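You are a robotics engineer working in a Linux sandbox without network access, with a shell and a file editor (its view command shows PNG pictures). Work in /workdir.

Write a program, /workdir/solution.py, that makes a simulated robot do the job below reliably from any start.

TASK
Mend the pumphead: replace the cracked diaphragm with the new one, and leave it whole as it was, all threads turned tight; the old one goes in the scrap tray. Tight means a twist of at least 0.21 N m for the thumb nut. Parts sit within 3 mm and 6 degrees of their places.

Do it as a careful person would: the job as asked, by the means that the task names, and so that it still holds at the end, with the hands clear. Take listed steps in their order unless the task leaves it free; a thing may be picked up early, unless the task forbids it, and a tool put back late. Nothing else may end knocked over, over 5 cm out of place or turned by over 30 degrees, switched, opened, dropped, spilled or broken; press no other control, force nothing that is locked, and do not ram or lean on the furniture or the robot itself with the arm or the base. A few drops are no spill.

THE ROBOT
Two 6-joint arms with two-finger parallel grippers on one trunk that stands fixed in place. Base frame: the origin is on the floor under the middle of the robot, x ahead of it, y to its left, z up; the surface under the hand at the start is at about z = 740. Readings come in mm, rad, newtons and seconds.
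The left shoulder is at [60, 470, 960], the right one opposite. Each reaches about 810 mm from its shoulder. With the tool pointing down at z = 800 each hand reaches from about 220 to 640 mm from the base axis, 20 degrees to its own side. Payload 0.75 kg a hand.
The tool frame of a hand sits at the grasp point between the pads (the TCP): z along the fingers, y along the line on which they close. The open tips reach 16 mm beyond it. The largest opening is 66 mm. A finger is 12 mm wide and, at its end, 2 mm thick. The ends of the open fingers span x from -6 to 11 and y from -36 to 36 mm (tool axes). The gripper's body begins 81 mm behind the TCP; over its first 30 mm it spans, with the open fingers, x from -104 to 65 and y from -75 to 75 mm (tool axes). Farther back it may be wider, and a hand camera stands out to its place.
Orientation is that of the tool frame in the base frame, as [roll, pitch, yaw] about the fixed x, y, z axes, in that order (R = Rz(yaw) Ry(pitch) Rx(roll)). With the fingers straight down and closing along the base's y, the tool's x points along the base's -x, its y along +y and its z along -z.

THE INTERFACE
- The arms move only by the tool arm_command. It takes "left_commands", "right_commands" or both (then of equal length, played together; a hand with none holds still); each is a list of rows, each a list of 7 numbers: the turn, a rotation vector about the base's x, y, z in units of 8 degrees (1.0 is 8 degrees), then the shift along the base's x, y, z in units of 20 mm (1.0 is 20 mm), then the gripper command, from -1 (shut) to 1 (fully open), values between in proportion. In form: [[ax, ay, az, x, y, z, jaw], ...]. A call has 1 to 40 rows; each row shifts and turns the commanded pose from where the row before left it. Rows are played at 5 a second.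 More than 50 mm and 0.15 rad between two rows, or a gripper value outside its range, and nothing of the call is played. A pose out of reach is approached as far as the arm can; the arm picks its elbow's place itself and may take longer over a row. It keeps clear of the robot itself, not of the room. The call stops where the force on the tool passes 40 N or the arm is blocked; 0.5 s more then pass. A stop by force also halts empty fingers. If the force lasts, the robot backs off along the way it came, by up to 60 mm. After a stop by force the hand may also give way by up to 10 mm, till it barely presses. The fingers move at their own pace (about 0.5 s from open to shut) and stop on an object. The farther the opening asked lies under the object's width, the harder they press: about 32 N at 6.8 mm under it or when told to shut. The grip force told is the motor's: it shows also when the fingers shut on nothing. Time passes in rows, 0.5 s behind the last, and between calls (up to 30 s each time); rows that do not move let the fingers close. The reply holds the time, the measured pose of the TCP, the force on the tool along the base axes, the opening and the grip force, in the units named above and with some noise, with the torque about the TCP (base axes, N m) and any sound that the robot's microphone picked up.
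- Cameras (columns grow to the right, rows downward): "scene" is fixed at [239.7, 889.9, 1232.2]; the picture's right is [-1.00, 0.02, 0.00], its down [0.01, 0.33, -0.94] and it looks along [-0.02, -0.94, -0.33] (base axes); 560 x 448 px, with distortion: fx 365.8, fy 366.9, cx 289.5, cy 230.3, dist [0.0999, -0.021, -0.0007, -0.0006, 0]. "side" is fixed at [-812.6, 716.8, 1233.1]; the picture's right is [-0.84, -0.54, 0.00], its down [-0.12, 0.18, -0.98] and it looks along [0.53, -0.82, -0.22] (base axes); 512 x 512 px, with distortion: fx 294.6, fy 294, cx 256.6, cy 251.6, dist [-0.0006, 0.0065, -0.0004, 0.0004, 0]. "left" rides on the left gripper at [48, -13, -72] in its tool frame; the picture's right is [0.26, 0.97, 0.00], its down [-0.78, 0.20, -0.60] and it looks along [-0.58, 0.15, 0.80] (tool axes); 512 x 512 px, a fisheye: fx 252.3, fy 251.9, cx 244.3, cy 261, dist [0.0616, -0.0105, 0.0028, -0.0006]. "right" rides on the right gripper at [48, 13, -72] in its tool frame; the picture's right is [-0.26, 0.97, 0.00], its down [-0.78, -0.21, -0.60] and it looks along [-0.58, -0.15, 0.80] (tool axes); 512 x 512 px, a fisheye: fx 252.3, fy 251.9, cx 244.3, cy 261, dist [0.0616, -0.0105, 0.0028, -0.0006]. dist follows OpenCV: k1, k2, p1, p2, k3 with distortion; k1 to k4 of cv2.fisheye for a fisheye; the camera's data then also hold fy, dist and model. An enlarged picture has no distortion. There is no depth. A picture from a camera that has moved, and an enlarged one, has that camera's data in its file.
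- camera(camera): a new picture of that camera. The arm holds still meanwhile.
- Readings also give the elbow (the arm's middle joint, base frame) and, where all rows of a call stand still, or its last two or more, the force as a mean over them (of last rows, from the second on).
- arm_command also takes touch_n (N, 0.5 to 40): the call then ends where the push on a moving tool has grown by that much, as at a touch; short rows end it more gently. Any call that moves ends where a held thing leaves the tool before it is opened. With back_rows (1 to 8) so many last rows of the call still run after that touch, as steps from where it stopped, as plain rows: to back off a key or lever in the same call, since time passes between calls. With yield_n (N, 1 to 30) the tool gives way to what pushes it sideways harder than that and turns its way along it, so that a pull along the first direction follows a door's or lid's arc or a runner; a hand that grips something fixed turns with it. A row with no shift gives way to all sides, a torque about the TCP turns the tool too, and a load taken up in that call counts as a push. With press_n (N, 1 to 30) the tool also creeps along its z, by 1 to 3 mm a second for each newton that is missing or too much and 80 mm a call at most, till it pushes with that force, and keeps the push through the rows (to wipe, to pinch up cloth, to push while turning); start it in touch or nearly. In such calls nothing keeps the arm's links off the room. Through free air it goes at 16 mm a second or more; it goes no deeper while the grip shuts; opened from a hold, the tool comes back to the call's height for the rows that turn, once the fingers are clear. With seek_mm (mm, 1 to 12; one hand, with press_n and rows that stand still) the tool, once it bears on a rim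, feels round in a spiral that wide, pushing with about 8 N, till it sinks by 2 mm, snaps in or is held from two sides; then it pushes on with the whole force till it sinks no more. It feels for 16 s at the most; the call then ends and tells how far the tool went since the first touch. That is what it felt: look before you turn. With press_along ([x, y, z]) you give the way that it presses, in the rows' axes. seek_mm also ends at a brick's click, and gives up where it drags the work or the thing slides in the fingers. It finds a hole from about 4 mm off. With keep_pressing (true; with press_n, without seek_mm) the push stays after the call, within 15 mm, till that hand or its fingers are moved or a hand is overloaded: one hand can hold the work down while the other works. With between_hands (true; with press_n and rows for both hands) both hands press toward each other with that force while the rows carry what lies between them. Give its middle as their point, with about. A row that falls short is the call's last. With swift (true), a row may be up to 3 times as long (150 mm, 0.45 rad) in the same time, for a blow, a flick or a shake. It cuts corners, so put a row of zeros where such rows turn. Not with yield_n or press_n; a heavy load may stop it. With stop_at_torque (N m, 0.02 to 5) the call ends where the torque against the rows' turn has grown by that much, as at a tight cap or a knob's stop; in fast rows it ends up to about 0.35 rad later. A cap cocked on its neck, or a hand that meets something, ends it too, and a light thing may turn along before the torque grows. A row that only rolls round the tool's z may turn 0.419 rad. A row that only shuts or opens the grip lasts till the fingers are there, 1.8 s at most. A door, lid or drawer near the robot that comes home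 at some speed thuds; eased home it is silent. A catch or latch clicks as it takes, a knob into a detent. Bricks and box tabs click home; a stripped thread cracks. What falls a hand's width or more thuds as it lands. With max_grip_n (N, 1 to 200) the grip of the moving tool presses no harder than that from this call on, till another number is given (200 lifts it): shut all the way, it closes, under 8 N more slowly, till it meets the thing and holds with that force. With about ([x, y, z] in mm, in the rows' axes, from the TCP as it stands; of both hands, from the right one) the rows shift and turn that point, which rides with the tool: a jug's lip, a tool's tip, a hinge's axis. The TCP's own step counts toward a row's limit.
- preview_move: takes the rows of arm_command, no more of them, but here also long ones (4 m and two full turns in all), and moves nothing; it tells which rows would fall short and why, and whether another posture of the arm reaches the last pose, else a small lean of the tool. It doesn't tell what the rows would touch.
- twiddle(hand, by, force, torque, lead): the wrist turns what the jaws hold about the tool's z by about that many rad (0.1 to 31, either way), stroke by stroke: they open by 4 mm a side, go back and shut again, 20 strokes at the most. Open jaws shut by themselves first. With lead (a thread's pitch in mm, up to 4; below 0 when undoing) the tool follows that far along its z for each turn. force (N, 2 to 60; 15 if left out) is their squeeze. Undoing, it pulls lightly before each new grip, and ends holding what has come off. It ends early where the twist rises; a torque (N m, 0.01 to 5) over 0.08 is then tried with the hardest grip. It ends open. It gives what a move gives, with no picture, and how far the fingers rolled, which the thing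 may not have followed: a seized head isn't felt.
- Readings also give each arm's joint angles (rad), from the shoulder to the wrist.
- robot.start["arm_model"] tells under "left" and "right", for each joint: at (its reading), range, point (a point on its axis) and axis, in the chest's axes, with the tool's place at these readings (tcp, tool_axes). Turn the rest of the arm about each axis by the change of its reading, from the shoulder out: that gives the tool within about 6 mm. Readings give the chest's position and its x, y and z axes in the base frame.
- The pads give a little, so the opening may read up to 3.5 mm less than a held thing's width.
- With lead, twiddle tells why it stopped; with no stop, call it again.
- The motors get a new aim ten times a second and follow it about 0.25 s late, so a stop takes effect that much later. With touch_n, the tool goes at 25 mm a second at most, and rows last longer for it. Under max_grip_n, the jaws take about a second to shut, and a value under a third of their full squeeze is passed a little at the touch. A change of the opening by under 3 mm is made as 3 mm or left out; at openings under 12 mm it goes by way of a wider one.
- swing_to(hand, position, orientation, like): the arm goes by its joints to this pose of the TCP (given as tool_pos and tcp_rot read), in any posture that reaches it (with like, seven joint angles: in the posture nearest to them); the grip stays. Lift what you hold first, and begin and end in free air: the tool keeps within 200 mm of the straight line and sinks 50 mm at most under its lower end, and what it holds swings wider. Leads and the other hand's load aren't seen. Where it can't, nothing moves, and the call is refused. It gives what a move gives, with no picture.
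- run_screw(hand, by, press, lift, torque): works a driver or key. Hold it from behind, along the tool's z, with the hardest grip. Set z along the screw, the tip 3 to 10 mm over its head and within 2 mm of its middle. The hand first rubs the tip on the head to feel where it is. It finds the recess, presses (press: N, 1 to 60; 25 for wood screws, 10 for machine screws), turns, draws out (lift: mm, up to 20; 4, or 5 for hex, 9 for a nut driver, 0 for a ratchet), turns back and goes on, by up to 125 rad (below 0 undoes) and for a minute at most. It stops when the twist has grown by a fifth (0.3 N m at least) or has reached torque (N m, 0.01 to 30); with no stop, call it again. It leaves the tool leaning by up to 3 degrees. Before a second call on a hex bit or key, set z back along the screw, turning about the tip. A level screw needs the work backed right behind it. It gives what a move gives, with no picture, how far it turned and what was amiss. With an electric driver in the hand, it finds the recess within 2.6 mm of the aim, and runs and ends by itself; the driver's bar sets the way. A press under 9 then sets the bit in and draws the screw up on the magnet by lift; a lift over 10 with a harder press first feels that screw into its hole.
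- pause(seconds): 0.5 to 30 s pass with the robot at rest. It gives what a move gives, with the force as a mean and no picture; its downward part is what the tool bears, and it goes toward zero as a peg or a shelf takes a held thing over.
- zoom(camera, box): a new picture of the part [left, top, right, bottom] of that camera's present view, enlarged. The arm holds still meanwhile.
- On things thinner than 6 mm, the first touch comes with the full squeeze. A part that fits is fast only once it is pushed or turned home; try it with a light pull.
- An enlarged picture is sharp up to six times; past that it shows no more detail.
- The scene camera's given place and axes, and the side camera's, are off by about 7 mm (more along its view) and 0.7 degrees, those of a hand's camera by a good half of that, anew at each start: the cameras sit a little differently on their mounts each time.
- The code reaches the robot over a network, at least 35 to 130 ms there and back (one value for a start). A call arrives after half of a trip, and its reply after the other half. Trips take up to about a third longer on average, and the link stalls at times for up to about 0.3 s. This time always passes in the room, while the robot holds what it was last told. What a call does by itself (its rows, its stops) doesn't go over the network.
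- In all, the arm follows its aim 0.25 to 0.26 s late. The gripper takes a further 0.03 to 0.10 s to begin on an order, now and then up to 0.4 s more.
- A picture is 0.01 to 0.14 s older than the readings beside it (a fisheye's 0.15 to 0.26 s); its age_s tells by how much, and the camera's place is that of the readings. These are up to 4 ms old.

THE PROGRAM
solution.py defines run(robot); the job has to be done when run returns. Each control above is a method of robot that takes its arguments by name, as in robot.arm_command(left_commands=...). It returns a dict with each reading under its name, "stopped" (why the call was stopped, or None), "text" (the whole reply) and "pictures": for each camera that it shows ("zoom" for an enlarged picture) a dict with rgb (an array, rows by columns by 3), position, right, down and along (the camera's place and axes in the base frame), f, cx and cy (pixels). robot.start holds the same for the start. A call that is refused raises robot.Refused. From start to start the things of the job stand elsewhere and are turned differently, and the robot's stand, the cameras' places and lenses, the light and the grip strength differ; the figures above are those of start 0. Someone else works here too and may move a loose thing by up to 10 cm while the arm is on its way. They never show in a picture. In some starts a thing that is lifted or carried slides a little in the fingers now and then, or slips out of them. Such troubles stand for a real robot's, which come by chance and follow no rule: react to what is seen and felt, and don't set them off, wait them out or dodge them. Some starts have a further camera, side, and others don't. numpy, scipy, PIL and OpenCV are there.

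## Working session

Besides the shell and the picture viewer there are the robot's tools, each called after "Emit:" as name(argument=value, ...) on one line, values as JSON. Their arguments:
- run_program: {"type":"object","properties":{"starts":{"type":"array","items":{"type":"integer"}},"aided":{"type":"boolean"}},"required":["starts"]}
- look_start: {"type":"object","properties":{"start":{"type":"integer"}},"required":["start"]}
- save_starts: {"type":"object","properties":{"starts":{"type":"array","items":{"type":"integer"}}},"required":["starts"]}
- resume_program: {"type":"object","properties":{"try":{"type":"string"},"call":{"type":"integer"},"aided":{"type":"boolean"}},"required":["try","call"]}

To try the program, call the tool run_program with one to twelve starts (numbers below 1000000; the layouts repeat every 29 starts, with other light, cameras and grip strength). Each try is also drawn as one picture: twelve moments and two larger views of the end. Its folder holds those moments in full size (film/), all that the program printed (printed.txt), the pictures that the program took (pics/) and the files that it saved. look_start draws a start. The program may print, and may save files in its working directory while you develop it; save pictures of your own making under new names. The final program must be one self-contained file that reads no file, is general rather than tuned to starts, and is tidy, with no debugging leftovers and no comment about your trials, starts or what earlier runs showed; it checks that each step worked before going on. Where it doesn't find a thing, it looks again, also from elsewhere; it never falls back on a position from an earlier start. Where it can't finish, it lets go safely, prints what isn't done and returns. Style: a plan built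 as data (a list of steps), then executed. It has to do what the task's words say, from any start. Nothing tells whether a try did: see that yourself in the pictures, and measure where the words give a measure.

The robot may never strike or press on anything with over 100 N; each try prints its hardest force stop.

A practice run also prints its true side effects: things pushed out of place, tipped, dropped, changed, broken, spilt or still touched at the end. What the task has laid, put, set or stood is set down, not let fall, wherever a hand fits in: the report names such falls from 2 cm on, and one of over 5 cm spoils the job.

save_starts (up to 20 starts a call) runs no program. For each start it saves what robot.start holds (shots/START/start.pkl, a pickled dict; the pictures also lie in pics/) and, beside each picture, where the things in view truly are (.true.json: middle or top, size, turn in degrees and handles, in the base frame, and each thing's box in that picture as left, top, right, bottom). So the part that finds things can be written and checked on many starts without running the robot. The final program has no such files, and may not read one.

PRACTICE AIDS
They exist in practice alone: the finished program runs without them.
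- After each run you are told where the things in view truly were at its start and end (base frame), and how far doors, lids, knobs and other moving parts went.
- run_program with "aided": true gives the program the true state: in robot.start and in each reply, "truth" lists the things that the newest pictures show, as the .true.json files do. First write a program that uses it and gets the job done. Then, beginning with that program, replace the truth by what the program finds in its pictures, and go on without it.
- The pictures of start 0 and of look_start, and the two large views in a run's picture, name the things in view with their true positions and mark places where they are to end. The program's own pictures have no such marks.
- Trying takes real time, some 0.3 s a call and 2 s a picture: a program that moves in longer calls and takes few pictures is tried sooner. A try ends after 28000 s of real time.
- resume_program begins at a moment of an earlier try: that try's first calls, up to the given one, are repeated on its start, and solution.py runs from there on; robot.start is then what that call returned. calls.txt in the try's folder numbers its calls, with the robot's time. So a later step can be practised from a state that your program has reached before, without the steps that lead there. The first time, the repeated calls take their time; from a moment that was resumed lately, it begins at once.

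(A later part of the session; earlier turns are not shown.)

```bash
cd /workdir/dev; cat arm.py
```

```text
# ---------------------------------------------------------------- the arms

JOINTS = [0, 1, 3, 4, 5, 6]
STRETCH = 600.0
DECK_FRONT, DECK_TOP = 188.0, 858.0
TRAVEL_HEIGHT = 192.0
SLOW = 1.6  # mm a row, wherever something may be touched
JERK = np.array([0.3] * 3 + [0.0013] * 3)  # mm and rad by which any move may miss
# How far off they may be: the arm's stand, its joints' zeros, their bend under load and the camera's mount.
ERROR_SPREAD = np.r_[40, 40, 5, np.radians([0.5, 0.5, 8]), np.radians([0.1, 1, 1, 3, 2.5, 2]),
                     1e-6, 4e-3, 5e-3, 8e-3, 8e-3, 1e-6, 3, 3, 4, np.radians([0.3, 0.3, 0.3])]


class Trouble(Exception):
    """A step did not come out as it should."""


def require(condition, complaint):
    if not condition:
        raise Trouble(complaint)


def turn_between(a, b, axis):
    return np.arctan2(np.cross(a, b) @ axis, a @ b - (a @ axis) * (b @ axis))


class Arm:
    """One arm with its hand and camera. Its poses are true ones, in the frame that the pump had at first."""

    def __init__(self, robot, side):
        self.robot, self.side = robot, side
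        model = robot.start["arm_model"][side]
        chest = np.array(robot.start["chest position"])
        self.zero = np.array(model["at"])[JOINTS]
        self.limits = np.array(model["range"])[JOINTS]
        self.pivots = np.array(model["point"])[JOINTS] + chest
        self.axes = unit(np.array(model["axis"])[JOINTS])
        self.tool = frame(model["tcp"] + chest, rot(rotvec(np.array(model["tool_axes"]).T)))
        if self.axes[5] @ self.tool[:3, 2] > 0:
            self.axes[5], self.zero[5] = -self.axes[5], -self.zero[5]
        self.hand_length = np.linalg.norm(self.tool[:3, 3] - self.pivots[4])
        self.read(robot.start)
        self.aim = self.chain(self.q)[0]
        self.drift = np.zeros(6)
        self.jaw = 1.0
        self.told_mount = inv(self.aim) @ Picture(robot.start["pictures"][side]).told
        self.stand = frame(-UP * BENCH_HEIGHT)
        self.errors = np.zeros(len(ERROR_SPREAD))
        self.pump_views, self.finger_views = [], []
        self.outward = np.sign(self.pivots[1, 1])
        self.home = inv(self.stand) @ self.upright([330, 400 * self.outward, 290])
        self.at_home = False
        self.part = self.held = None

    def read(self, reply):
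        told = frame(reply[f"{self.side}_tool_pos"],
                     Rotation.from_euler("xyz", reply[f"{self.side}_tcp_rot"]).as_matrix())
        self.q = self.unchain(told)
        self.opening = reply[f"{self.side}_grip_width"]
        self.torque = -told[:3, 2] @ reply[f"{self.side}_wrist_torque"]
        self.force = reply[f"{self.side}_contact_force"]  # dev
        return reply

    def chain(self, q):
        """The tool's pose and the joints' pivots and axes at these readings, in the base frame."""
        T, pivots, axes = np.eye(4), [], []
        for pivot, axis, angle in zip(self.pivots, self.axes, q - self.zero):
            pivots.append(apply(T, pivot))
            axes.append(T[:3, :3] @ axis)
            R = rot(axis * angle)
            T = T @ frame(pivot - R @ pivot, R)
        return T @ self.tool, np.array(pivots), np.array(axes)

    def unchain(self, T):
        """The readings at which the tool has this pose in the base frame, elbow up."""
        a, (_, shoulder, elbow, _, wrist, _) = self.axes, self.pivots
        move = T @ inv(self.tool)
        goal, upper, fore = apply(move, wrist) - shoulder, elbow - shoulder, wrist - elbow
        cosine = (goal @ goal - upper @ upper - fore @ fore) / (2 * np.sqrt((upper @ upper) * (fore @ fore)))
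        d = np.zeros(6)
        d[2] = np.arccos(np.clip(cosine, -1, 1)) - turn_between(upper, fore, a[2])
        d[0] = turn_between(wrist - shoulder, goal, a[0])
        d[1] = turn_between(upper + rot(a[2] * d[2]) @ fore, rot(-a[0] * d[0]) @ goal, a[1])
        rest = (rot(a[0] * d[0]) @ rot(a[1] * d[1]) @ rot(a[2] * d[2])).T @ move[:3, :3]
        bend = turn_between(a[3], a[5], a[4])
        d[4] = np.sign(bend) * np.arccos(np.clip(a[3] @ rest @ a[5], -1, 1)) - bend
        d[3] = turn_between(rot(a[4] * d[4]) @ a[5], rest @ a[5], a[3])
        d[5] = turn_between(a[4], (rot(a[3] * d[3]) @ rot(a[4] * d[4])).T @ rest @ a[4], a[5])
        return (self.zero + d + np.pi) % (2 * np.pi) - np.pi

    @property
    def base(self):
        return motion(self.errors[:6]) @ self.stand

    @property
    def mount(self):
        return motion(self.errors[18:]) @ self.told_mount

    @property
    def shoulder(self):
        return apply(self.base, self.pivots[1])

    @property
    def pose(self):
        return self.place(self.q)

    def load(self, q):
        """About the torque that the arm's weight puts on each joint."""
        T, pivots, axes = self.chain(q)
        lumps = (np.array([pivots[1], pivots[2], pivots[4]]) + [pivots[2], pivots[4], T[:3, 3]]) / 2
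        levers = np.array([(lumps[first:] - pivot).sum(0) for first, pivot in zip((0, 0, 1, 2, 2, 2), pivots)])
        return 0.008 * (levers[:, 0] * axes[:, 1] - levers[:, 1] * axes[:, 0])

    def misreading(self, q):
        """How far the joints truly are from their readings: an offset, and a bend under load."""
        return self.errors[6:12] + self.errors[12:18] * self.load(q)

    def softness(self, q):
        """How far each joint sags from its aim, and the play that friction leaves to either side of that."""
        load = self.load(q)[1]
        return np.array([[0, 1.5 + 2.45 * load, 7.5, 0, 0, 0], [2.0, 3 + 1.7 * load, 9, 3.5, 4, 2]]) * 1e-3

    def place(self, q):
        return self.base @ self.chain(q + self.misreading(q))[0]

    def joints_for(self, T):
        true = self.unchain(inv(self.base) @ T)
        return true - self.misreading(true - self.misreading(true))

    def distance(self, T):
        return np.linalg.norm((T[:3, 3] - self.shoulder)[:2])

    def stretch(self, T):
        return np.linalg.norm(T[:3, 3] - self.hand_length * T[:3, 2] - self.shoulder)

    def reaches(self, T, opening):
        """Whether the joints allow the pose, with the hand clear of the robot's own deck."""
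        if self.stretch(T) > STRETCH:
            return False
        q = self.joints_for(T)
        x, _, z = apply(self.chain(q)[0], hand_points(opening)).T
        return not ((x < DECK_FRONT) & (z < DECK_TOP)).any() and (np.abs(q - self.limits.mean(1))
                                                                  < np.ptp(self.limits, axis=1) / 2 - 0.14).all()

    def upright(self, position, roll=0.0):
        """The pose with the fingers down at a place; at no roll, the camera is on the shoulder's side."""
        x = rot(UP * roll) @ unit((self.shoulder - position) * [1, 1, 0])
        return frame(position, np.array([x, np.cross(-UP, x), -UP]).T)

    def leaned(self, T, limit=STRETCH - 12):
        """The pose, leaning about the fingers' pads toward the shoulder just as far as the arm's reach needs."""
        pads = apply(T, UP * 11)
        step = frame(pads, rot(unit(np.cross(UP, self.shoulder - pads)) * np.radians(0.25))) @ frame(-pads)
        for _ in range(200):
            if self.stretch(T) < limit:
                break
            T = step @ T
        return T

    def lookout(self, position, roll=0.0):
        """A pose high over a place, or as near to that as the arm gets."""
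        away = (position - self.shoulder) * [1, 1, 0]
        return self.leaned(self.upright(position + unit(away) * np.clip(np.linalg.norm(away), 260, 620) - away, roll), 580)

    def calibrate(self):
        """Fit the arm's and the camera's errors to all sightings of the pump and of the fingers."""
        def misfit(x):
            self.errors = x * ERROR_SPREAD
            mount = self.mount
            return np.concatenate([x] + [w @ twist(self.place(q) @ mount @ T) for q, T, w in self.pump_views]
                                  + [w @ twist(mount @ T) for T, w in self.finger_views])

        misfit(least_squares(misfit, self.errors / ERROR_SPREAD, loss="soft_l1", f_scale=3, max_nfev=25).x)

    def look(self, check_mount=False):
        self.read(self.robot.pause(seconds=0.5))
        pic = Picture(self.robot.camera(camera=self.side)["pictures"][self.side])
        if check_mount:
            shifts = [np.zeros(3)] if self.finger_views else np.vstack([np.zeros(3), 5 * np.eye(3), -5 * np.eye(3)])
            fit = best_fit(Fit(pic, fingers(self.opening, DARK), inv(self.mount) @ frame(shift), (4, 4, 4, 0.3, 0.3, 0.3),
                               reaches=(14, 10, 6, 4, 2), prior=inv(self.mount)) for shift in shifts)
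            if fit.share > 0.8:
                self.finger_views.append((fit.pose, fit.trust(0.3, 0.001)))
                self.calibrate()
            note("fingers", self.side, fit.share)  # dev
        keep("look", (WHO(), self.side, self.pose, self.mount, self.opening))  # dev
        return View(pic, self.pose @ self.mount, [(fingers(self.opening), inv(self.mount))])

    def play(self, rows, **options):
        """Tells whether the rows ran to their end; any stop but one that was asked for is trouble."""
        for first in range(0, len(rows), 40):
            commands = [[float(v) for v in (*row, self.jaw)] for row in rows[first:first + 40]]
            reply = self.read(self.robot.arm_command(**{f"{self.side}_commands": commands}, **options))
            if reply["stopped"] or "out of reach" in reply["text"]:
                self.aim = self.chain(self.q - self.softness(self.q)[0] - self.drift)[0]
                if "stop_at_torque" in options and "torque" in (reply["stopped"] or ""):
                    return False
                raise Trouble(reply["stopped"] or f"the {self.side} arm fell short")
        return True

    def send(self, aims):
        """Lead the robot's aim through these joint readings."""
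        rows = []
        for aim in aims:
            T = self.chain(aim)[0]
            row = np.r_[rotvec(T @ inv(self.aim)) / np.radians(8), (T[:3, 3] - self.aim[:3, 3]) / 20]
            parts = int(max(np.linalg.norm(row[:3]) / 1.05, np.linalg.norm(row[3:]) / 2.4)) + 1
            rows += [row / parts] * parts
            self.aim = T
        self.at_home = False
        self.play(rows)

    def follow(self, path, gain=1.0, free=True, relax=True):
        """Go through joint readings, each joint's aim leading by its play; in free air, learn from the miss."""
        start = before = self.q
        aims = []
        for q in path:
            way = np.sign(q - before) * ramp(np.abs(q - before), 1e-4, 4e-4)
            sag, play = self.softness(q)
            middle = q - sag - self.drift
            aims.append(middle + gain * way * play)
            before = q
        self.send(aims + [aims[-1], middle if relax else aims[-1]])
        if free:
            moved = np.sign(self.q - start) * (np.abs(self.q - start) > 1e-3)
            miss = self.q - q + np.where(way == 0, moved, np.sign(way) - gain * way) * play
            self.drift += 0.3 * miss / max(np.abs(miss).max() / 0.025, 1) * ((np.abs(way) == 1) | (moved != 0))

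    def move(self, *goals, step=20.0, **manner):
        """Go along straight lines through the goals; the wrist rolls within its range."""
        T, q, path = self.pose, self.q, []
        for goal in goals:
            end = self.joints_for(goal)
            count = int(max(np.linalg.norm(goal[:3, 3] - T[:3, 3]) / step, abs(end[5] - q[5]) / 0.13,
                            np.linalg.norm(goal[:3, 2] - T[:3, 2]) / 0.06)) + 1
            for t in np.linspace(0, 1, count + 1)[1:]:
                between = T + t * (goal - T)
                z = unit(between[:3, 2])
                x = unit(np.cross(T[:3, 1], z))
                joints = self.joints_for(frame(between[:3, 3], np.array([x, np.cross(z, x), z]).T))
                path.append(np.r_[joints[:5], q[5] + t * (end[5] - q[5])])
            T, q = goal, end
        self.follow(path, **manner)

    def press(self, goal, step=SLOW):
        """Go slowly toward a pose, in touch or not; tells how far above it the hand stays."""
        self.move(self.leaned(goal, STRETCH), step=step, free=False)
        return self.pose[2, 3] - goal[2, 3]

    def aloft(self, T, height=TRAVEL_HEIGHT):
        return self.leaned(raised(T, max(height - T[2, 3], 0)))

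    def travel(self, goal):
        """Go to a pose over the top of everything, unless it is close by."""
        here = self.pose
        near = np.linalg.norm((goal - here)[:2, 3]) < 15 and abs(self.joints_for(goal)[5] - self.q[5]) < 0.2
        self.move(*([] if near else [self.aloft(here), self.aloft(goal)]), goal)

    def go_home(self):
        """Swing aside; from then on, the robot's aim is known exactly."""
        if not self.at_home:
            if self.pose[2, 3] < TRAVEL_HEIGHT + 40:
                self.move(self.aloft(self.pose), self.aloft(self.pose, TRAVEL_HEIGHT + 60))
            self.read(self.robot.swing_to(hand=self.side, position=self.home[:3, 3].tolist(),
                                          orientation=Rotation.from_matrix(self.home[:3, :3]).as_euler("xyz").tolist()))
            self.aim, self.drift, self.at_home = self.home, np.zeros(6), True

    def settle(self, goal, across=0.6, height=1.0, angle=0.7, tries=6):
        """Close in on a pose, each time with only those joints whose help outweighs their jerk."""
        weight = 1 / np.r_[across, across, height, np.radians([angle, angle, angle / 2])]
        for _ in range(tries):
            T = self.pose
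            error = weight * np.r_[goal[:3, 3] - T[:3, 3], rotvec(goal @ inv(T))]
            if max(np.linalg.norm(error[:2]), *np.abs(error)) < 1:
                return
            if np.abs(self.joints_for(goal) - self.q).max() > 0.05:
                self.move(goal, step=SLOW)
                continue
            nudged = [self.place(self.q + d) for d in np.eye(6) * 1e-4]
            J = np.array([weight * np.r_[N[:3, 3] - T[:3, 3], rotvec(N @ inv(T))] for N in nudged]).T / 1e-4
            jerks = np.linalg.solve(J, np.diag(weight * JERK))
            choices = []
            for used in list(itertools.product((0, 1), repeat=6))[1:]:
                A = J * used
                step = np.linalg.solve(A.T @ A + 400 * np.eye(6), A.T @ error)
                choices.append((np.sum((A @ step - error) ** 2) + 400 * step @ step + np.sum((A @ jerks) ** 2), step))
            self.follow([self.q + min(choices, key=lambda choice: choice[0])[1]], gain=0.9)

    def grip(self, opening, force=200):
        self.jaw = opening / 33 - 1
        self.play(np.zeros((3, 6)), max_grip_n=force)

    def roll(self, by, pace=0.36, **options):
        """Turn only the wrist's last joint; seen from above, a positive angle is anticlockwise."""
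        count = int(abs(by) / pace) + 1
        turn = -self.aim[:3, 2] * by
        self.aim = frame(self.aim[:3, 3], rot(turn) @ self.aim[:3, :3])
        return self.play([np.r_[turn / count / np.radians(8), 0, 0, 0]] * count, **options)

    def roll_to(self, angle, pace=0.36, **options):
        return self.roll(angle - self.unchain(self.aim)[5], pace, **options)
```

```bash
cd /workdir/dev; cat vis.py things.py
```

```text
import numpy as np, cv2
from scipy.spatial.transform import Rotation
from scipy import ndimage
from scipy.spatial import ConvexHull


# ---------------------------------------------------------------- geometry

def unit(v):
    v = np.asarray(v, float)
    return v / np.maximum(np.linalg.norm(v, axis=-1, keepdims=True), 1e-12)


def rot(v):
    return cv2.Rodrigues(np.array(v, float))[0]


def rotvec(R):
    return Rotation.from_matrix(R[:3, :3]).as_rotvec()


def frame(p=(0, 0, 0), R=None):
    T = np.eye(4)
    T[:3, 3] = p
    if R is not None:
        T[:3, :3] = R
    return T


def inv(T):
    return frame(-T[:3, :3].T @ T[:3, 3], T[:3, :3].T)


def apply(T, p):
    return np.asarray(p, float) @ T[:3, :3].T + T[:3, 3]


def raised(T, height):
    return frame([0, 0, height]) @ T


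def spun(T, angle):
    return T @ frame(R=rot([0, 0, angle]))


def tilt(T):
    return np.degrees(np.arccos(np.clip(T[2, 2], -1, 1)))


def ramp(x, low, high):
    return np.clip((x - low) / (high - low), 0, 1)


class Picture:
    """A picture with its lens; points are given in the camera's own axes."""

    def __init__(self, data, grey=None):
        self.rgb = data["rgb"].astype(np.float32)
        self.f = np.array([data["f"], data.get("fy", data["f"])])
        self.c = np.array([data["cx"], data["cy"]]) - (0.5 if "model" in data else 0.25)
        self.told = frame(data["position"], Rotation.from_matrix(
            np.array([data["right"], data["down"], data["along"]]).T).as_matrix())
        self.angle = np.linspace(0, 1.5, 3000)
        self.fisheye = data.get("model") == "fisheye"
        if self.fisheye:
            k, a = data["dist"], self.angle
            self.radius = a * (1 + k[0] * a ** 2 + k[1] * a ** 4 + k[2] * a ** 6 + k[3] * a ** 8)
        else:
            self.radius = np.tan(self.angle)
        self.grey = self.bench_colour() if grey is None else grey
        r, g, b = np.moveaxis(np.log(cv2.GaussianBlur(self.rgb, (0, 0), 0.7) / self.grey + 0.08), 2, 0)
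        self.green = ramp(np.minimum(g - r, 1.6 * (b - r)), 0.06, 0.28)
        self.gold = ramp(g - b, 0.10, 0.45) * ramp(r - g, -0.2, -0.05)
        self.red = ramp(r - g - np.maximum(g - b, 0), 0.15, 0.5)
        self.light = (r + g + b) / 3
        self.chroma = np.maximum(np.maximum(r, g), b) - np.minimum(np.minimum(r, g), b)
        dark = ramp(-self.light, 0.35, 0.8)
        self.cues = np.dstack([self.green, self.gold, self.red, self.light, dark]).astype(np.float32)

    def bench_colour(self):
        pixels = self.rgb[::4, ::4].reshape(-1, 3)
        top = pixels.max(1)
        plain = (top > 70) & (top < 250) & (np.ptp(pixels, axis=1) < 0.2 * top)
        return np.median(pixels[plain], 0) if plain.sum() > 50 else np.full(3, 170, np.float32)

    def shows(self, uv):
        inside = ((uv > 3) & (uv < np.array(self.rgb.shape[1::-1]) - 4)).all(-1)
        if self.fisheye:
            inside &= np.linalg.norm((uv - self.c) / self.f, axis=-1) < 1.1
        return inside

    def project(self, p):
        r = np.maximum(np.hypot(p[..., 0], p[..., 1]), 1e-9)
        scale = np.interp(np.arctan2(r, p[..., 2]), self.angle, self.radius) / r
        return p[..., :2] * scale[..., None] * self.f + self.c

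    def rays(self, uv):
        q = (np.asarray(uv, float) - self.c) / self.f
        r = np.maximum(np.linalg.norm(q, axis=-1), 1e-9)
        a = np.interp(r, self.radius, self.angle)
        return np.concatenate([q * (np.sin(a) / r)[..., None], np.cos(a)[..., None]], -1)


def sample(image, uv):
    uv = np.asarray(uv, np.float32)
    flat = uv.reshape(len(uv), -1, 2)
    out = cv2.remap(image, flat[..., 0], flat[..., 1], cv2.INTER_LINEAR, borderMode=cv2.BORDER_CONSTANT)
    return out.reshape(uv.shape[:-1] + image.shape[2:])


# ---------------------------------------------------------------- solids

class Box:
    def __init__(self, paint, x, y, z, outline=True):
        self.paint, self.outline = paint, outline
        self.lo, self.hi = np.array([x, y, z], float).T

    def moved(self, by):
        return Box(self.paint, *np.c_[self.lo + by, self.hi + by], self.outline)

    def distance(self, p):
        return np.linalg.norm(np.maximum(np.maximum(self.lo - p, p - self.hi), 0), axis=-1)

    def hit(self, eye, rays):
        with np.errstate(divide="ignore", invalid="ignore"):
            a, b = (self.lo - eye) / rays, (self.hi - eye) / rays
        near, far = np.minimum(a, b).max(1), np.maximum(a, b).min(1)
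        return np.where((near < far) & (near > 0), near, np.inf)

    def edges(self, eye, step):
        out = []
        for k in range(3):
            i, j = (k + 1) % 3, (k + 2) % 3
            n = int((self.hi[k] - self.lo[k]) / step)
            for a in (self.lo[i], self.hi[i]):
                for b in (self.lo[j], self.hi[j]):
                    row = np.zeros((n, 6))
                    row[:, k] = np.linspace(self.lo[k], self.hi[k], n + 2)[1:-1]
                    row[:, i], row[:, j], row[:, 3 + k] = a, b, 1
                    out.append(row)
        return np.vstack(out)


class Drum:
    """A cylinder along z (axis 2) or y (axis 1)."""

    def __init__(self, paint, middle, radius, span, axis=2, outline=True):
        self.paint, self.outline = paint, outline
        self.middle, self.radius, self.span, self.axis = np.array(middle, float), radius, span, axis
        self.plane = [k for k in range(3) if k != axis]

    def moved(self, by):
        return Drum(self.paint, self.middle + by[self.plane], self.radius, self.span + by[self.axis], self.axis, self.outline)

    def distance(self, p):
        out = np.linalg.norm(p[..., self.plane] - self.middle, axis=-1) - self.radius
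        beyond = np.maximum(self.span[0] - p[..., self.axis], p[..., self.axis] - self.span[1])
        return np.hypot(np.maximum(out, 0), np.maximum(beyond, 0))

    def hit(self, eye, rays):
        o, d = eye[self.plane] - self.middle, rays[:, self.plane]
        a, b = (d * d).sum(1) + 1e-12, d @ o
        with np.errstate(divide="ignore", invalid="ignore"):
            root = np.sqrt(b * b - a * (o @ o - self.radius ** 2))
            ends = (np.array(self.span)[:, None] - eye[self.axis]) / rays[:, self.axis]
        near = np.maximum((-b - root) / a, ends.min(0))
        far = np.minimum((-b + root) / a, ends.max(0))
        return np.where((near < far) & (near > 0), near, np.inf)

    def edges(self, eye, step):
        def points(angle, height, along):
            row = np.zeros((len(angle), 6))
            row[:, self.plane] = self.middle + self.radius * np.c_[np.cos(angle), np.sin(angle)]
            row[:, self.axis] = height
            if along:
                row[:, 3 + self.axis] = 1
            else:
                row[:, np.add(self.plane, 3)] = np.c_[-np.sin(angle), np.cos(angle)]
            return row

        ring = np.linspace(0, 2 * np.pi, max(12, int(2 * np.pi * self.radius / step)), endpoint=False)
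        length = self.span[1] - self.span[0]
        out = [points(ring, h, False) for h in (self.span if length > 0.5 else self.span[1:])]
        o = eye[self.plane] - self.middle
        if np.hypot(*o) > self.radius:
            heights = np.linspace(*self.span, int(length / step) + 2)[1:-1]
            for side in (-1, 1):
                angle = np.arctan2(o[1], o[0]) + side * np.arccos(self.radius / np.hypot(*o))
                out.append(points(np.full(len(heights), angle), heights, True))
        return np.vstack(out)


class Wedge:
    """The convex solid between two four-cornered ends."""

    def __init__(self, paint, corners, outline=True):
        self.paint, self.outline, self.corners = paint, outline, np.array(corners, float)
        self.planes = ConvexHull(self.corners).equations

    def hit(self, eye, rays):
        rate = rays @ self.planes[:, :3].T
        with np.errstate(divide="ignore", invalid="ignore"):
            t = -(self.planes[:, :3] @ eye + self.planes[:, 3]) / rate
        near, far = np.where(rate < 0, t, -np.inf).max(1), np.where(rate > 0, t, np.inf).min(1)
        return np.where((near < far) & (near > 0), near, np.inf)

    def edges(self, eye, step):
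        out = []
        for k in range(4):
            for a, b in (self.corners[[k, k + 4]], self.corners[[k, (k + 1) % 4]]):
                n = min(int(3 * np.linalg.norm(b - a) / step), 30)
                out.append(np.c_[np.linspace(a, b, n + 2)[1:-1], np.tile(unit(b - a), (n, 1))])
        return np.vstack(out)


def cast(scene, rays):
    """Depth and paint of the first solid on each ray; scene lists (solids, pose in the camera)."""
    depth, paint = np.full(len(rays), np.inf), np.zeros(len(rays), int)
    for solids, T in scene:
        eye, local = inv(T)[:3, 3], rays @ T[:3, :3]
        for solid in solids:
            t = solid.hit(eye, local)
            paint[t < depth] = solid.paint
            depth = np.minimum(t, depth)
    return depth, paint


# A paint is what it adds to each cue of a picture: green, gold, red, light and dark.
BENCH, GREEN, GOLD, GOLD_TOP, RED, WHITE, WHITE_TOP, STEEL, DARK, FINGER = range(10)
CUE = np.zeros((10, 5))
CUE[GREEN, 0] = CUE[GOLD, 1] = CUE[GOLD_TOP, 1] = CUE[RED, 2] = CUE[DARK, 4] = 1
CUE[[GOLD_TOP, WHITE, WHITE_TOP], 3] = 4, 5, 13


def outline(pic, solids, T, others=(), step=2.5):
    """Visible edge points of the solids, their normals in the picture and the cue that changes across them."""
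    eye = inv(T)[:3, 3]
    each = [s.edges(eye, step) if s.outline else np.zeros((0, 6)) for s in solids]
    owner = np.repeat(np.arange(len(each)), [len(e) for e in each])
    edges = np.vstack(each)
    p = apply(T, edges[:, :3])
    uv = pic.project(p)
    along = unit(pic.project(apply(T, edges[:, :3] + 0.1 * edges[:, 3:])) - uv)
    normal = np.c_[-along[:, 1], along[:, 0]]
    scene = [(solids, T), *others]
    distance = np.linalg.norm(p, axis=1)
    offsets = np.array([0, -0.5, 0.5, -2.5, 2.5])[:, None, None]
    depth, paint = (v.reshape(5, -1) for v in cast(scene, pic.rays(uv + offsets * normal).reshape(-1, 3)))
    cue = CUE[paint[2]] - CUE[paint[1]]
    cue[np.abs(cue[:, :3]).sum(1) > 0, 3:] = 0
    steady = (CUE[paint[1], :3] == CUE[paint[3], :3]).all(1) & (CUE[paint[2], :3] == CUE[paint[4], :3]).all(1)
    keep = pic.shows(uv) & (depth[0] > distance - 0.7) & cue.any(1) & steady & (paint != FINGER).all(0)
    return edges[keep, :3], normal[keep], cue[keep], owner[keep]


def match(pic, uv, normal, cue, reach, either_way):
    """How far along its normal each edge point's edge lies in the picture, and whether it was found."""
    s = np.arange(-reach - 3, reach + 3.01, 0.5)
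    line = uv[:, None] + s[None, :, None] * normal[:, None]
    profile = (sample(pic.cues, line) * cue[:, None]).sum(2)
    rise = ndimage.gaussian_filter1d(profile, 2.0, axis=1, order=1) * 7 * pic.shows(line)
    rise = np.where(either_way & (cue[:, 3:4] != 0), np.abs(rise), rise)
    peaks = (rise >= ndimage.maximum_filter1d(rise, 3, axis=1)) & (np.abs(s) <= reach)
    best = (np.minimum(rise, 0.8) * peaks * np.exp(-0.5 * (s / reach) ** 2)).argmax(1).clip(4, len(s) - 5)
    rows = np.arange(len(uv))
    colours = sample(pic.rgb, line)
    change = colours[rows, best + 4] - colours[rows, best - 4]
    slope = ndimage.gaussian_filter1d((colours * change[:, None]).sum(2), 1.4, axis=1, order=1)
    near = np.abs(np.arange(len(s)) - best[:, None]) <= 3
    top = np.where(near, slope, -np.inf).argmax(1)
    a, b, c = slope[rows, top - 1], slope[rows, top], slope[rows, top + 1]
    shift = s[top] + 0.25 * np.clip((a - c) / np.minimum(a - 2 * b + c, -1e-9), -1, 1)
    return shift, (rise[rows, best] > 0.2) & peaks[rows, best]


def motion(x):
    return frame(x[:3], rot(x[3:]))


def twist(T):
    return np.r_[T[:3, 3], rotvec(T)]


class Fit:
    """The pose in the camera at which the solids' edges lie on those of the picture."""

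    def __init__(self, pic, solids, guess, spread, others=(), reaches=(10, 6, 4, 2.5, 2), prior=None, either_way=False):
        T, prior = guess, guess if prior is None else prior
        stiffness = np.diag(1 / np.r_[spread[:3], np.radians(spread[3:])] ** 2)
        self.pose, self.share, self.count = T, 0.0, 0
        for reach in reaches:
            points, normal, cue, owner = outline(pic, solids, T, others)
            if len(points) < 8:
                return
            uv = pic.project(apply(T, points))
            shift, found = match(pic, uv, normal, cue, reach, either_way)
            seen = uv + shift[:, None] * normal
            for scale in (reach / 2, reach / 3, reach / 4):
                uv = pic.project(apply(T, points))
                miss = ((seen - uv) * normal).sum(1)
                J = np.array([((pic.project(apply(T @ motion(d), points)) - uv) * normal).sum(1)
                              for d in np.eye(6) * 1e-4]).T / 1e-4
                weight = found / (1 + (miss / scale) ** 2) ** 2 / (2 * scale) ** 2
                self.information = J.T @ (J * weight[:, None])
                T = T @ motion(np.linalg.solve(self.information + stiffness,
                                               J.T @ (weight * miss) - stiffness @ twist(inv(prior) @ T)))
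        good = found & (np.abs(miss) < 1.0)
        self.pose, self.share, self.count = T, good.mean(), good.sum()
        self.points, self.seen, self.normal, self.good, self.owner, self.miss = points, seen, normal, good, owner, miss  # dev

    def trust(self, mm, rad):
        """The matrix that weighs a deviation from this pose, which is no surer than so many mm and rad."""
        spread = 9 * np.linalg.inv(self.information + 1e-6 * np.eye(6)) + np.diag([mm] * 3 + [rad] * 3) ** 2
        return np.linalg.cholesky(np.linalg.inv(spread)).T


def best_fit(fits):
    return max(fits, key=lambda fit: fit.share ** 2 * fit.count)


# ---------------------------------------------------------------- the things
# Lengths are in mm. The pump's frame has its origin on the bench under the head, z up and the motor toward -y.

UP = np.array([0.0, 0.0, 1.0])
BENCH_HEIGHT = 740.0
STUDS, STUD_TOP = (39, -39), 139.0


def ring(cue, middle, height, inner, outer, count=12):
    """Pairs of points between which a cue drops, round a circle."""
    spokes = [np.array([np.cos(a), np.sin(a)]) for a in np.linspace(0, 2 * np.pi, count, endpoint=False)]
    return [(cue, height, middle + inner * spoke, middle + outer * spoke) for spoke in spokes]


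def border(cue, half, height, inward, outward):
    """Pairs of points between which a cue drops, round a rectangle."""
    pairs = []
    for out in np.vstack([np.eye(2), -np.eye(2)]):
        for along in (-0.7, -0.25, 0.25, 0.7):
            edge = (out + along * out[::-1]) * half
            pairs.append((cue, height, edge - inward * out, edge + outward * out))
    return pairs


@dataclass
class Shape:
    solids: list
    contrasts: list
    turns: int = 1
    rests: tuple = (np.eye(4),)
    sunk: list = None


def diaphragm(side, top, cue, rim):
    solids = [Drum(side, (0, 0), 24, (10, 13)), Drum(side, (0, 0), 10, (13, 24.9)), Drum(top, (0, 0), 10, (24.9, 25))]
    tipped = [frame(UP * 12.3, rot(0.46 * np.array([np.cos(a), np.sin(a), 0]))) @ frame(UP * -12.5)
              for a in np.arange(8) * np.pi / 4]
    return Shape(solids, ring(cue, (0, 0), 12, 17, 30, 16), rests=(np.eye(4), *tipped),
                 sunk=[Drum(side, (0, 0), rim, (13, 13.1)), *solids[1:]])


STUD_SOLIDS = [Drum(STEEL, (0, y), 4, (94, STUD_TOP)) for y in STUDS]
PUMP = [Box(GREEN, (-50, 50), (-140, 60), (6, 10)), Box(GREEN, (-37.8, 37.8), (-51.8, 51.8), (10, 76.6)),
        Box(STEEL, (-34, 34), (-52, 52), (78, 94)), Box(STEEL, (-38.2, -38), (-35.5, 35.5), (26.2, 56.6)),
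        Box(RED, (-34.2, -34), (-3, 3), (78.7, 93.2)), Drum(STEEL, (0, 48), 37, (-134, -52), 1, outline=False),
        *STUD_SOLIDS]
PLATE = Shape([Box(WHITE, (-28, 28), (-52, 52), (0, 20)), Box(RED, (-28.2, -28), (-3, 3), (0.5, 19.5)),
               *[Drum(GOLD, (0, y), 8, (20, 20.2)) for y in (15, -15)]],
              ring(1, (0, 15), 20, 3, 14, 8) + ring(1, (0, -15), 20, 3, 14, 8) + border(3, (28, 52), 12, 10, 12)[::2], 12)
COVER = Shape([Box(GREEN, (-28, 28), (-52, 52), (0.3, 16)), Box(RED, (-28.2, -28), (-3, 3), (0.5, 15.5)),
               Drum(GOLD, (0, 8), 4.3, (52, 72), 1), Drum(GOLD, (0, 8), 4.3, (-72, -52), 1)],
              border(0, (28, 52), 8, 7, 14) + ring(1, (0, 63), 8, 0, 16, 4) + ring(1, (0, -63), 8, 0, 16, 4), 12)
NUT = Shape([Drum(GOLD, (0, 0), 9, (0, 6.2)), Drum(GOLD, (0, 0), 14.6, (6.2, 16.9)),
             Drum(GOLD_TOP, (0, 0), 14.6, (16.9, 17))], ring(1, (0, 0), 12, 9, 22))
OLD_DIAPHRAGM, NEW_DIAPHRAGM = diaphragm(GOLD, GOLD_TOP, 1, 24.7), diaphragm(WHITE, WHITE_TOP, 3, 24)
TRAY = Shape([Box(RED, (-60, 60), (-50, 50), (0, 25))], border(2, (60, 50), 15, 10, 16), 12)
TRAY_FLOOR = 4.0
TRAY_WALLS = [Box(RED, (-60, 60), (-50, 50), (0, TRAY_FLOOR)),
              *[Box(RED, x, (-50, 50), (0, 25)) for x in ((-60, -55), (55, 60))],
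              *[Box(RED, (-60, 60), y, (0, 25)) for y in ((-50, -45), (45, 50))]]
WHOLE_PUMP = Shape(PUMP + [solid.moved(place) for shape, place in
                           [(PLATE, UP * 94), (COVER, UP * 114), *[(NUT, np.array([0, y, 130])) for y in STUDS]]
                           for solid in shape.solids],
                   [pair for y in STUDS for pair in
                    ring(1, (0, y), 143, 9, 23, 8) + [(0, 136, np.array([x, 0]), np.array([0, y])) for x in (-14, 0, 14)]],
                   18, (np.eye(4), frame(R=rot(UP * np.pi))))


def fingers(opening, paint=FINGER):
    """The hand as its camera sees it, in the tool's frame."""
    top = -40 if paint == DARK else -60
    tip = np.array([[-1.1, 0.05, 16], [8.8, 0.05, 16], [8.8, 1.8, 16], [-1.1, 1.8, 16]])
    flare = np.array([[-19.4, 5.3, -56], [11.3, 5.3, -56], [11.3, 24.2, -56], [-19.4, 24.2, -56]]) / 56
    corners = np.vstack([tip, tip + (16 - top) * flare]) + [0, opening / 2, 0]
    solids = [Box(FINGER, (-104, 30), (-75, 75), (-111, -75))]
    for side in (-1, 1):
        span = sorted(side * (opening / 2 + np.array([3, 28])))
        solids += [Wedge(paint, corners * [1, side, 1]), Drum(FINGER, (19, -52), 12.5, span, 1)]
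    return solids


@functools.lru_cache
def hand_points(opening):
    """Points all over the hand, in the tool's frame."""
    def block(x, y, z, step):
        axes = [np.linspace(low, high, int(abs(high - low) / step) + 2) for low, high in (x, y, z)]
        return np.unique(np.stack(np.meshgrid(*axes), -1).reshape(-1, 3), axis=0)

    finger = np.vstack([block((-1.1 - 0.35 * h, 8.8 + 0.2 * h), (0.1 * h, 1.8 + 0.43 * h), (16 - h, 16 - h), 8)
                        for h in range(0, 64, 7)] + [block((-22, 31), (3, 28), (-80, -42), 12)]) + [0, opening / 2, 0]
    return np.vstack([finger, finger * [1, -1, 1], block((-22, 22), (-75, 75), (-111, -81), 16),
                      block((30, 65), (-35, 35), (-111, -66), 16), block((-104, -22), (-30, 30), (-150, -104), 20),
                      block((-32, 32), (-40, 40), (-230, -111), 25)])


CELL = 2.5
GRID = np.dstack(np.meshgrid(*[np.arange(-180, 181) * CELL] * 2, indexing="ij"))


class View:
    """A hand camera's picture, with where the camera was and what of the hand is in its way."""

    def __init__(self, pic, camera, hand):
        self.pic, self.camera, self.hand = pic, camera, hand
        self.coarse = np.dstack(np.meshgrid(*[np.arange(0, n, 4) + 1.5 for n in pic.rgb.shape[1::-1]]))

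    def clear(self):
        depth = cast(self.hand, self.pic.rays(self.coarse).reshape(-1, 3))[0].reshape(self.coarse.shape[:2])
        clear = ndimage.binary_erosion(np.isinf(depth) & self.pic.shows(self.coarse))
        return np.kron(clear, np.ones((4, 4), np.float32))

    def pixels(self, places, height):
        return self.pic.project(apply(inv(self.camera), np.insert(places, 2, height, axis=-1)))

    def fit(self, solids, guess, spread, others=(), **options):
        back = inv(self.camera)
        fit = Fit(self.pic, solids, back @ guess, spread, self.hand + [(s, back @ T) for s, T in others], **options)
        fit.place = self.camera @ fit.pose
        return fit

    def roughly(self, solids, guess, far=22):
        """The guess, turned about the camera so that its green and gold lie on those of the picture."""
        T = inv(self.camera) @ guess
        paint = cast([(solids, T), *self.hand], self.pic.rays(self.coarse).reshape(-1, 3))[1].reshape(self.coarse.shape[:2])
        masks, score = CUE[paint, :2].astype(np.float32), 0
        if not masks.any():
            return guess
        for cue, weight in ((0, 1), (1, 3)):
            seen = np.pad(cv2.resize(self.pic.cues[..., cue], paint.shape[::-1], interpolation=cv2.INTER_AREA), far)
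            mask = masks[..., cue] - cv2.GaussianBlur(masks[..., cue], (0, 0), 5)
            score = score + weight * cv2.matchTemplate(seen, mask, cv2.TM_CCORR)
        shift = 4 * (np.array(np.unravel_index(score.argmax(), score.shape))[::-1] - far)
        middle = self.coarse[masks.any(2)].mean(0)
        return self.camera @ frame(R=rot(np.cross(self.pic.rays(middle), self.pic.rays(middle + shift)))) @ T

    def candidates(self, shape, floor=0.0):
        """Places and turns on the floor at which the picture has the shape's contrasts, the best first."""
        grid, maps = GRID + self.camera[:2, 3], {}
        for cue, height in {pair[:2] for pair in shape.contrasts}:
            uv = self.pixels(grid, floor + height)
            values = sample(self.pic.cues[..., cue], uv) * (12 if cue == 3 else 1.3)
            maps[cue, height] = np.pad(np.where(sample(self.clear, uv) > 0.5, values, np.nan), 45, constant_values=np.nan)
        scores, turns = [], [rot(UP * np.pi * k / shape.turns) for k in range(shape.turns)]
        for R in turns:
            total = 0
            for cue, height, *pair in shape.contrasts:
                inner, outer = (maps[cue, height][i:i + len(grid), j:j + len(grid)]
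                                for i, j in np.rint(np.array(pair) @ R[:2, :2].T / CELL).astype(int) + 45)
                total = total + np.nan_to_num(np.clip(inner - outer, -1, 1))
            scores.append(cv2.GaussianBlur(total / len(shape.contrasts), (0, 0), 1))
        best, turn = np.max(scores, 0), np.argmax(scores, 0)
        peaks = sorted(zip(*np.nonzero((best == ndimage.maximum_filter(best, 15)) & (best > 0.5))), key=lambda p: -best[p])
        return [frame([*grid[p], floor], turns[turn[p]]) for p in peaks[:6]]

    def search(self, shape, floor=0.0, others=(), spread=(8, 8, 3, 1.5, 1.5, 6)):
        """Every good fit of the shape lying on the floor, the best first."""
        found = []
        for T in self.candidates(shape, floor):
            fit = best_fit(self.fit(shape.solids, T @ rest, spread, others) for rest in shape.rests)
            found.append(self.fit(shape.solids, fit.place, (4, 4, 2, 6, 6, 3), others))
        return sorted((fit for fit in found if fit.share > 0.55 and fit.count > 20), key=lambda fit: -fit.share)

    def plain_cells(self):
        """The cells of the grid that look like bare bench."""
        edges = ndimage.gaussian_gradient_magnitude(self.pic.light, 1.2)
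        plain = (edges < 0.012) & (self.pic.chroma < 0.12) & (self.pic.light > -0.6) & (self.clear > 0)
        plain = ndimage.binary_erosion(ndimage.binary_closing(plain), iterations=2).astype(np.float32)
        return ndimage.binary_opening(sample(plain, self.pixels(GRID, 0)) > 0.5, iterations=3)
```

```bash
cd /workdir/dev; cat nt.sh tb.sh sh.py rd.py tr.py; ls ../runs | tail -10
```

```text
#!/bin/bash
# nt.sh run [from [to]]
grep -v '^ *[~^]*$' /workdir/runs/$1/notes.txt | grep -v '^    [a-z]' | grep -v Traceback | sed 's/  */ /g; s/\[ /[/g; s/File "solution.py", //' | awk -v a=${2:-0} -v b=${3:-99999} '{ if ($1 ~ /^[0-9]+$/) n=$1; if (n>=a && n<=b) print }' | cut -c1-${W:-190}
#!/bin/bash
# tb.sh run [lines before] [after]: context of troubles
grep -v '^ *[~^]*$' /workdir/runs/$1/notes.txt | grep -v '^    [a-z]' | grep -v Traceback | grep -v 'stop_at_torque.*torque' | sed -E 's/  +/ /g; s/\[ /[/g; s/np.float64//g; s/([0-9]\.[0-9])[0-9]+/\1/g' | awk '/File "solution/{f=f" "$NF; next} /Trouble:/{print "TROUBLE" f " : " substr($0,20,50); f=""; next} {print}' | grep -B${2:-3} -A${3:-0} TROUBLE | cut -c1-${W:-150}
import sys
from util import *
L,K=looks(sys.argv[1]); ns=[int(x) for x in sys.argv[3:]]
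box={'c':(140,150,400,410),'f':(0,0,512,512),'m':(80,80,440,440)}[sys.argv[2]]
ims=[]
for k in K:
    if k[0] in ns:
        im=k[-1]['rgb'][box[1]:box[3],box[0]:box[2]].copy(); cv2.putText(im,str(k[0]),(3,14),0,.45,(255,255,0),1); ims.append(im)
tile(ims,min(3,len(ims)),500)
import sys
from util import *
np.set_printoptions(precision=3,suppress=True,linewidth=200)
L=load(sys.argv[1]); a,b=int(sys.argv[2]),int(sys.argv[3]); s=sys.argv[4]
for e in L:
    if isinstance(e[3],dict) and a<=e[0]<=b and 'time' in e[3]:
        print(e[0],e[1][:3],e[3]['time'],len(e[2].get(s+'_commands',[])),e[2].get('max_grip_n',''),e[3][s+'_tool_pos'],e[3][s+'_joint angles'][6],'w',e[3][s+'_grip_width'],e[3][s+'_finger_force'],'F',e[3][s+'_contact_force'],e[3][s+'_wrist_torque'])
import sys
from util import *
L=load(sys.argv[1]); last={}
for e in L:
    if isinstance(e[3],dict):
        for t in e[3].get('truth') or []:
            if any(a in t['name'] for a in sys.argv[2:]) and 'centre' in t:
                v=(tuple(t['centre']),t['yaw'],t['tilt'])
                if last.get(t['name'])!=v: print(e[0],t['name'],v); last[t['name']]=v
023_start5
023_start6
024_start10
024_start11
024_start12
024_start15
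024_start20
024_start26
024_start7
024_start9
```

```bash
cd /workdir/dev; grep -n "=== STEP" ../runs/024_start7/notes.txt; cat ../runs/024_start7/printed.txt; W=200 ./tb.sh 024_start7 8 0 | head -80
```

```text
1:0 === STEP 0 look over bench 0 1
38:60 === STEP 1 share out free room 132 19
49:60 === STEP 2 unscrew motor-side nut 133 19
76:160 === STEP 3 unscrew outer nut 376 22
104:277 === STEP 4 lift off head cover 627 26
117:313 === STEP 5 lift off valve plate 689 27
130:353 === STEP 6 scrap cracked diaphragm 762 29
143:395 === STEP 7 put in new diaphragm 837 31
165:468 === STEP 8 put back valve plate 956 33
176:511 === STEP 9 put back head cover 1031 34
187:550 === STEP 10 screw on outer nut 1092 35
Trouble while trying to screw on the outer nut: the outer nut sits badly in the fingers.
Trouble while trying to screw on the outer nut: the outer nut sits badly in the fingers.
Trouble while trying to screw on the outer nut: the outer nut sits badly in the fingers.
Trouble while trying to screw on the outer nut: the outer nut could not be handed over.
GAVE UP screw on outer nut
575 stand [0. -0. 0.] [3. 0.2 0.5] [6.9, 6.6, 1.9]
579 held outer nut 0.8 0.8 56 at [-2.0 37.5 148.2] 4.3 true [-3 37 156] y39 t0 [-109 -188 8] y-179 t0
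580 over tip [2.4 0.9 10.2]
583 held outer nut 0.8 0.8 56 at [-3.0 38.7 148.6] 4.1 true [-4 38 157] y39 t0 [-109 -188 8] y-179 t0
584 over tip [0.7 -0.8 11.0]
587 held outer nut 0.0 0.7 47 [0.0 0.9 -0.4 -7.8 -0.0 0. ] at [-1.6 38.9 138.5] 4.7 true [-1 39 147] y43 t5 [-109 -188 8] y-179 t0
587 stand [0. -0. 0.] [1.1 -0.2 1.0] [5.1, 3.1, 2.1]
591 held outer nut 0.7 0.7 47 at [-2.5 38.3 145.0] 4.8 true [-2 39 153] y43 t5 [-109 -188 8] y-179 t0
TROUBLE carry_out screw_on stand_on_stud require :  the outer nut sits badly in the fingers
--
622 sight outer nut 0.8 79 [-109.5 -16.6 -1.2] 0.9 true [-109 -17 8] y-28 t0 [-109 -188 8] y-179 t0
625 sight outer nut 0.9 84 [-109.5 -16.8 -1.1] 0.8 true [-109 -17 8] y-28 t0 [-109 -188 8] y-179 t0
634 held outer nut 0.8 0.9 66 [-0.0 0.3 0.5 0.8 -0.0 0. ] at [-108.4 -16.5 14.4] 1.4 true [-109 -16 24] y-28 t0 [-109 -188 8] y-179 t0
638 held outer nut 0.7 0.8 54 at [-4.0 39.2 149.4 ] 7.7 true [-5 39 158] y-3 t7 [-109 -188 8] y-179 t0
639 over tip [-0.8 0.1 2.1]
642 held outer nut 0.4 0.8 49 [0.0 1.5 0.7 -3.3 0.0 0. ] at [-0.7 39.6 138.4] 4.2 true [-2 39 146] y-23 t0 [-109 -188 8] y-179 t0
642 stand [0. -0. 0.] [2.0 0.5 0.9] [8.1, 6.7, -0.1]
646 held outer nut 0.7 0.9 56 [-0. -0.0 -0.3 -2.6 0.0 0. ] at [-2.9 38.8 147.9] 2.8 true [-3 38 156] y-23 t0 [-109 -188 8] y-179 t0
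TROUBLE carry_out screw_on stand_on_stud require :  the outer nut sits badly in the fingers
--
711 sight outer nut 0.8 75 [-109.7 -18.1 -1.7 ] 0.7 true [-109 -18 8] y-47 t0 [-109 -188 8] y-179 t0
714 sight outer nut 0.9 82 [-109.3 -18.3 -0.9] 0.8 true [-109 -18 8] y-47 t0 [-109 -188 8] y-179 t0
722 held outer nut 0.8 1.0 65 [-0.0 0.5 0.4 1.4 -0.0 -0. ] at [-107.5 -17.4 13.5] 1.6 true [-108 -17 23] y-47 t0 [-109 -188 8] y-179 t0
726 held outer nut 0.8 0.8 58 at [-1.9 38.0 147.2] 8.5 true [-3 37 155] y-22 t7 [-109 -188 8] y-179 t0
727 over tip [0.7 -0.7 7.8]
730 held outer nut 0.2 0.8 53 [0.1 2.1 0.1 -12.7 0.1 0.0] at [-2.3 39.0 139.1] 5.4 true [-2 39 147] y-17 t6 [-109 -188 8] y-179 t0
730 stand [0. -0. 0.] [0.4 -0.1 1.6] [3.0, 3.4, 1.7]
734 held outer nut 0.7 0.7 50 at [-3.0 39.1 149.7] 5.1 true [-3 39 158] y-17 t6 [-109 -188 8] y-179 t0
TROUBLE carry_out screw_on stand_on_stud require :  the outer nut sits badly in the fingers
--
849 held outer nut 0.8 0.8 59 [-0.0 -0.0 0.2 0.1 0.0 -0. ] at [-107.9 -37.8 13.9] 0.8 true [-108 -37 23] y-88 t0 [-109 -188 8] y-179 t0
849 spot outer nut right 0.1 [-110. -40. 0. 0. 0. 135.0]
852 held outer nut 0.8 0.8 51 at [-109.7 -39.2 49.7] 0.0 true [-110 -38 59] y-88 t1 [-109 -188 8] y-179 t0
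856 held outer nut 0.8 0.8 58 at [-110.5 -39.8 16.2] 0.2 true [-110 -39 25] y-88 t1 [-109 -188 8] y-179 t0
859 held outer nut 0.9 0.9 64 at [-109.2 -39.9 6.2] 0.2 true [-110 -39 16] y-88 t1 [-109 -188 8] y-179 t0
860 down 1.5 [-108.8 -39.0 -0.5] [1.7, 1.1, -1.4]
861 down 4 [-108.3 -38.5 -0.3] [1.0, 0.0, 0.2]
865 sight outer nut 0.9 90 [-107.5 -37.7 -1.2] 0.5 true [-108 -37 8] y-88 t0 [-109 -188 8] y-179 t0
TROUBLE carry_out screw_on stand_on_stud fetch :  the outer nut could not be handed over
```

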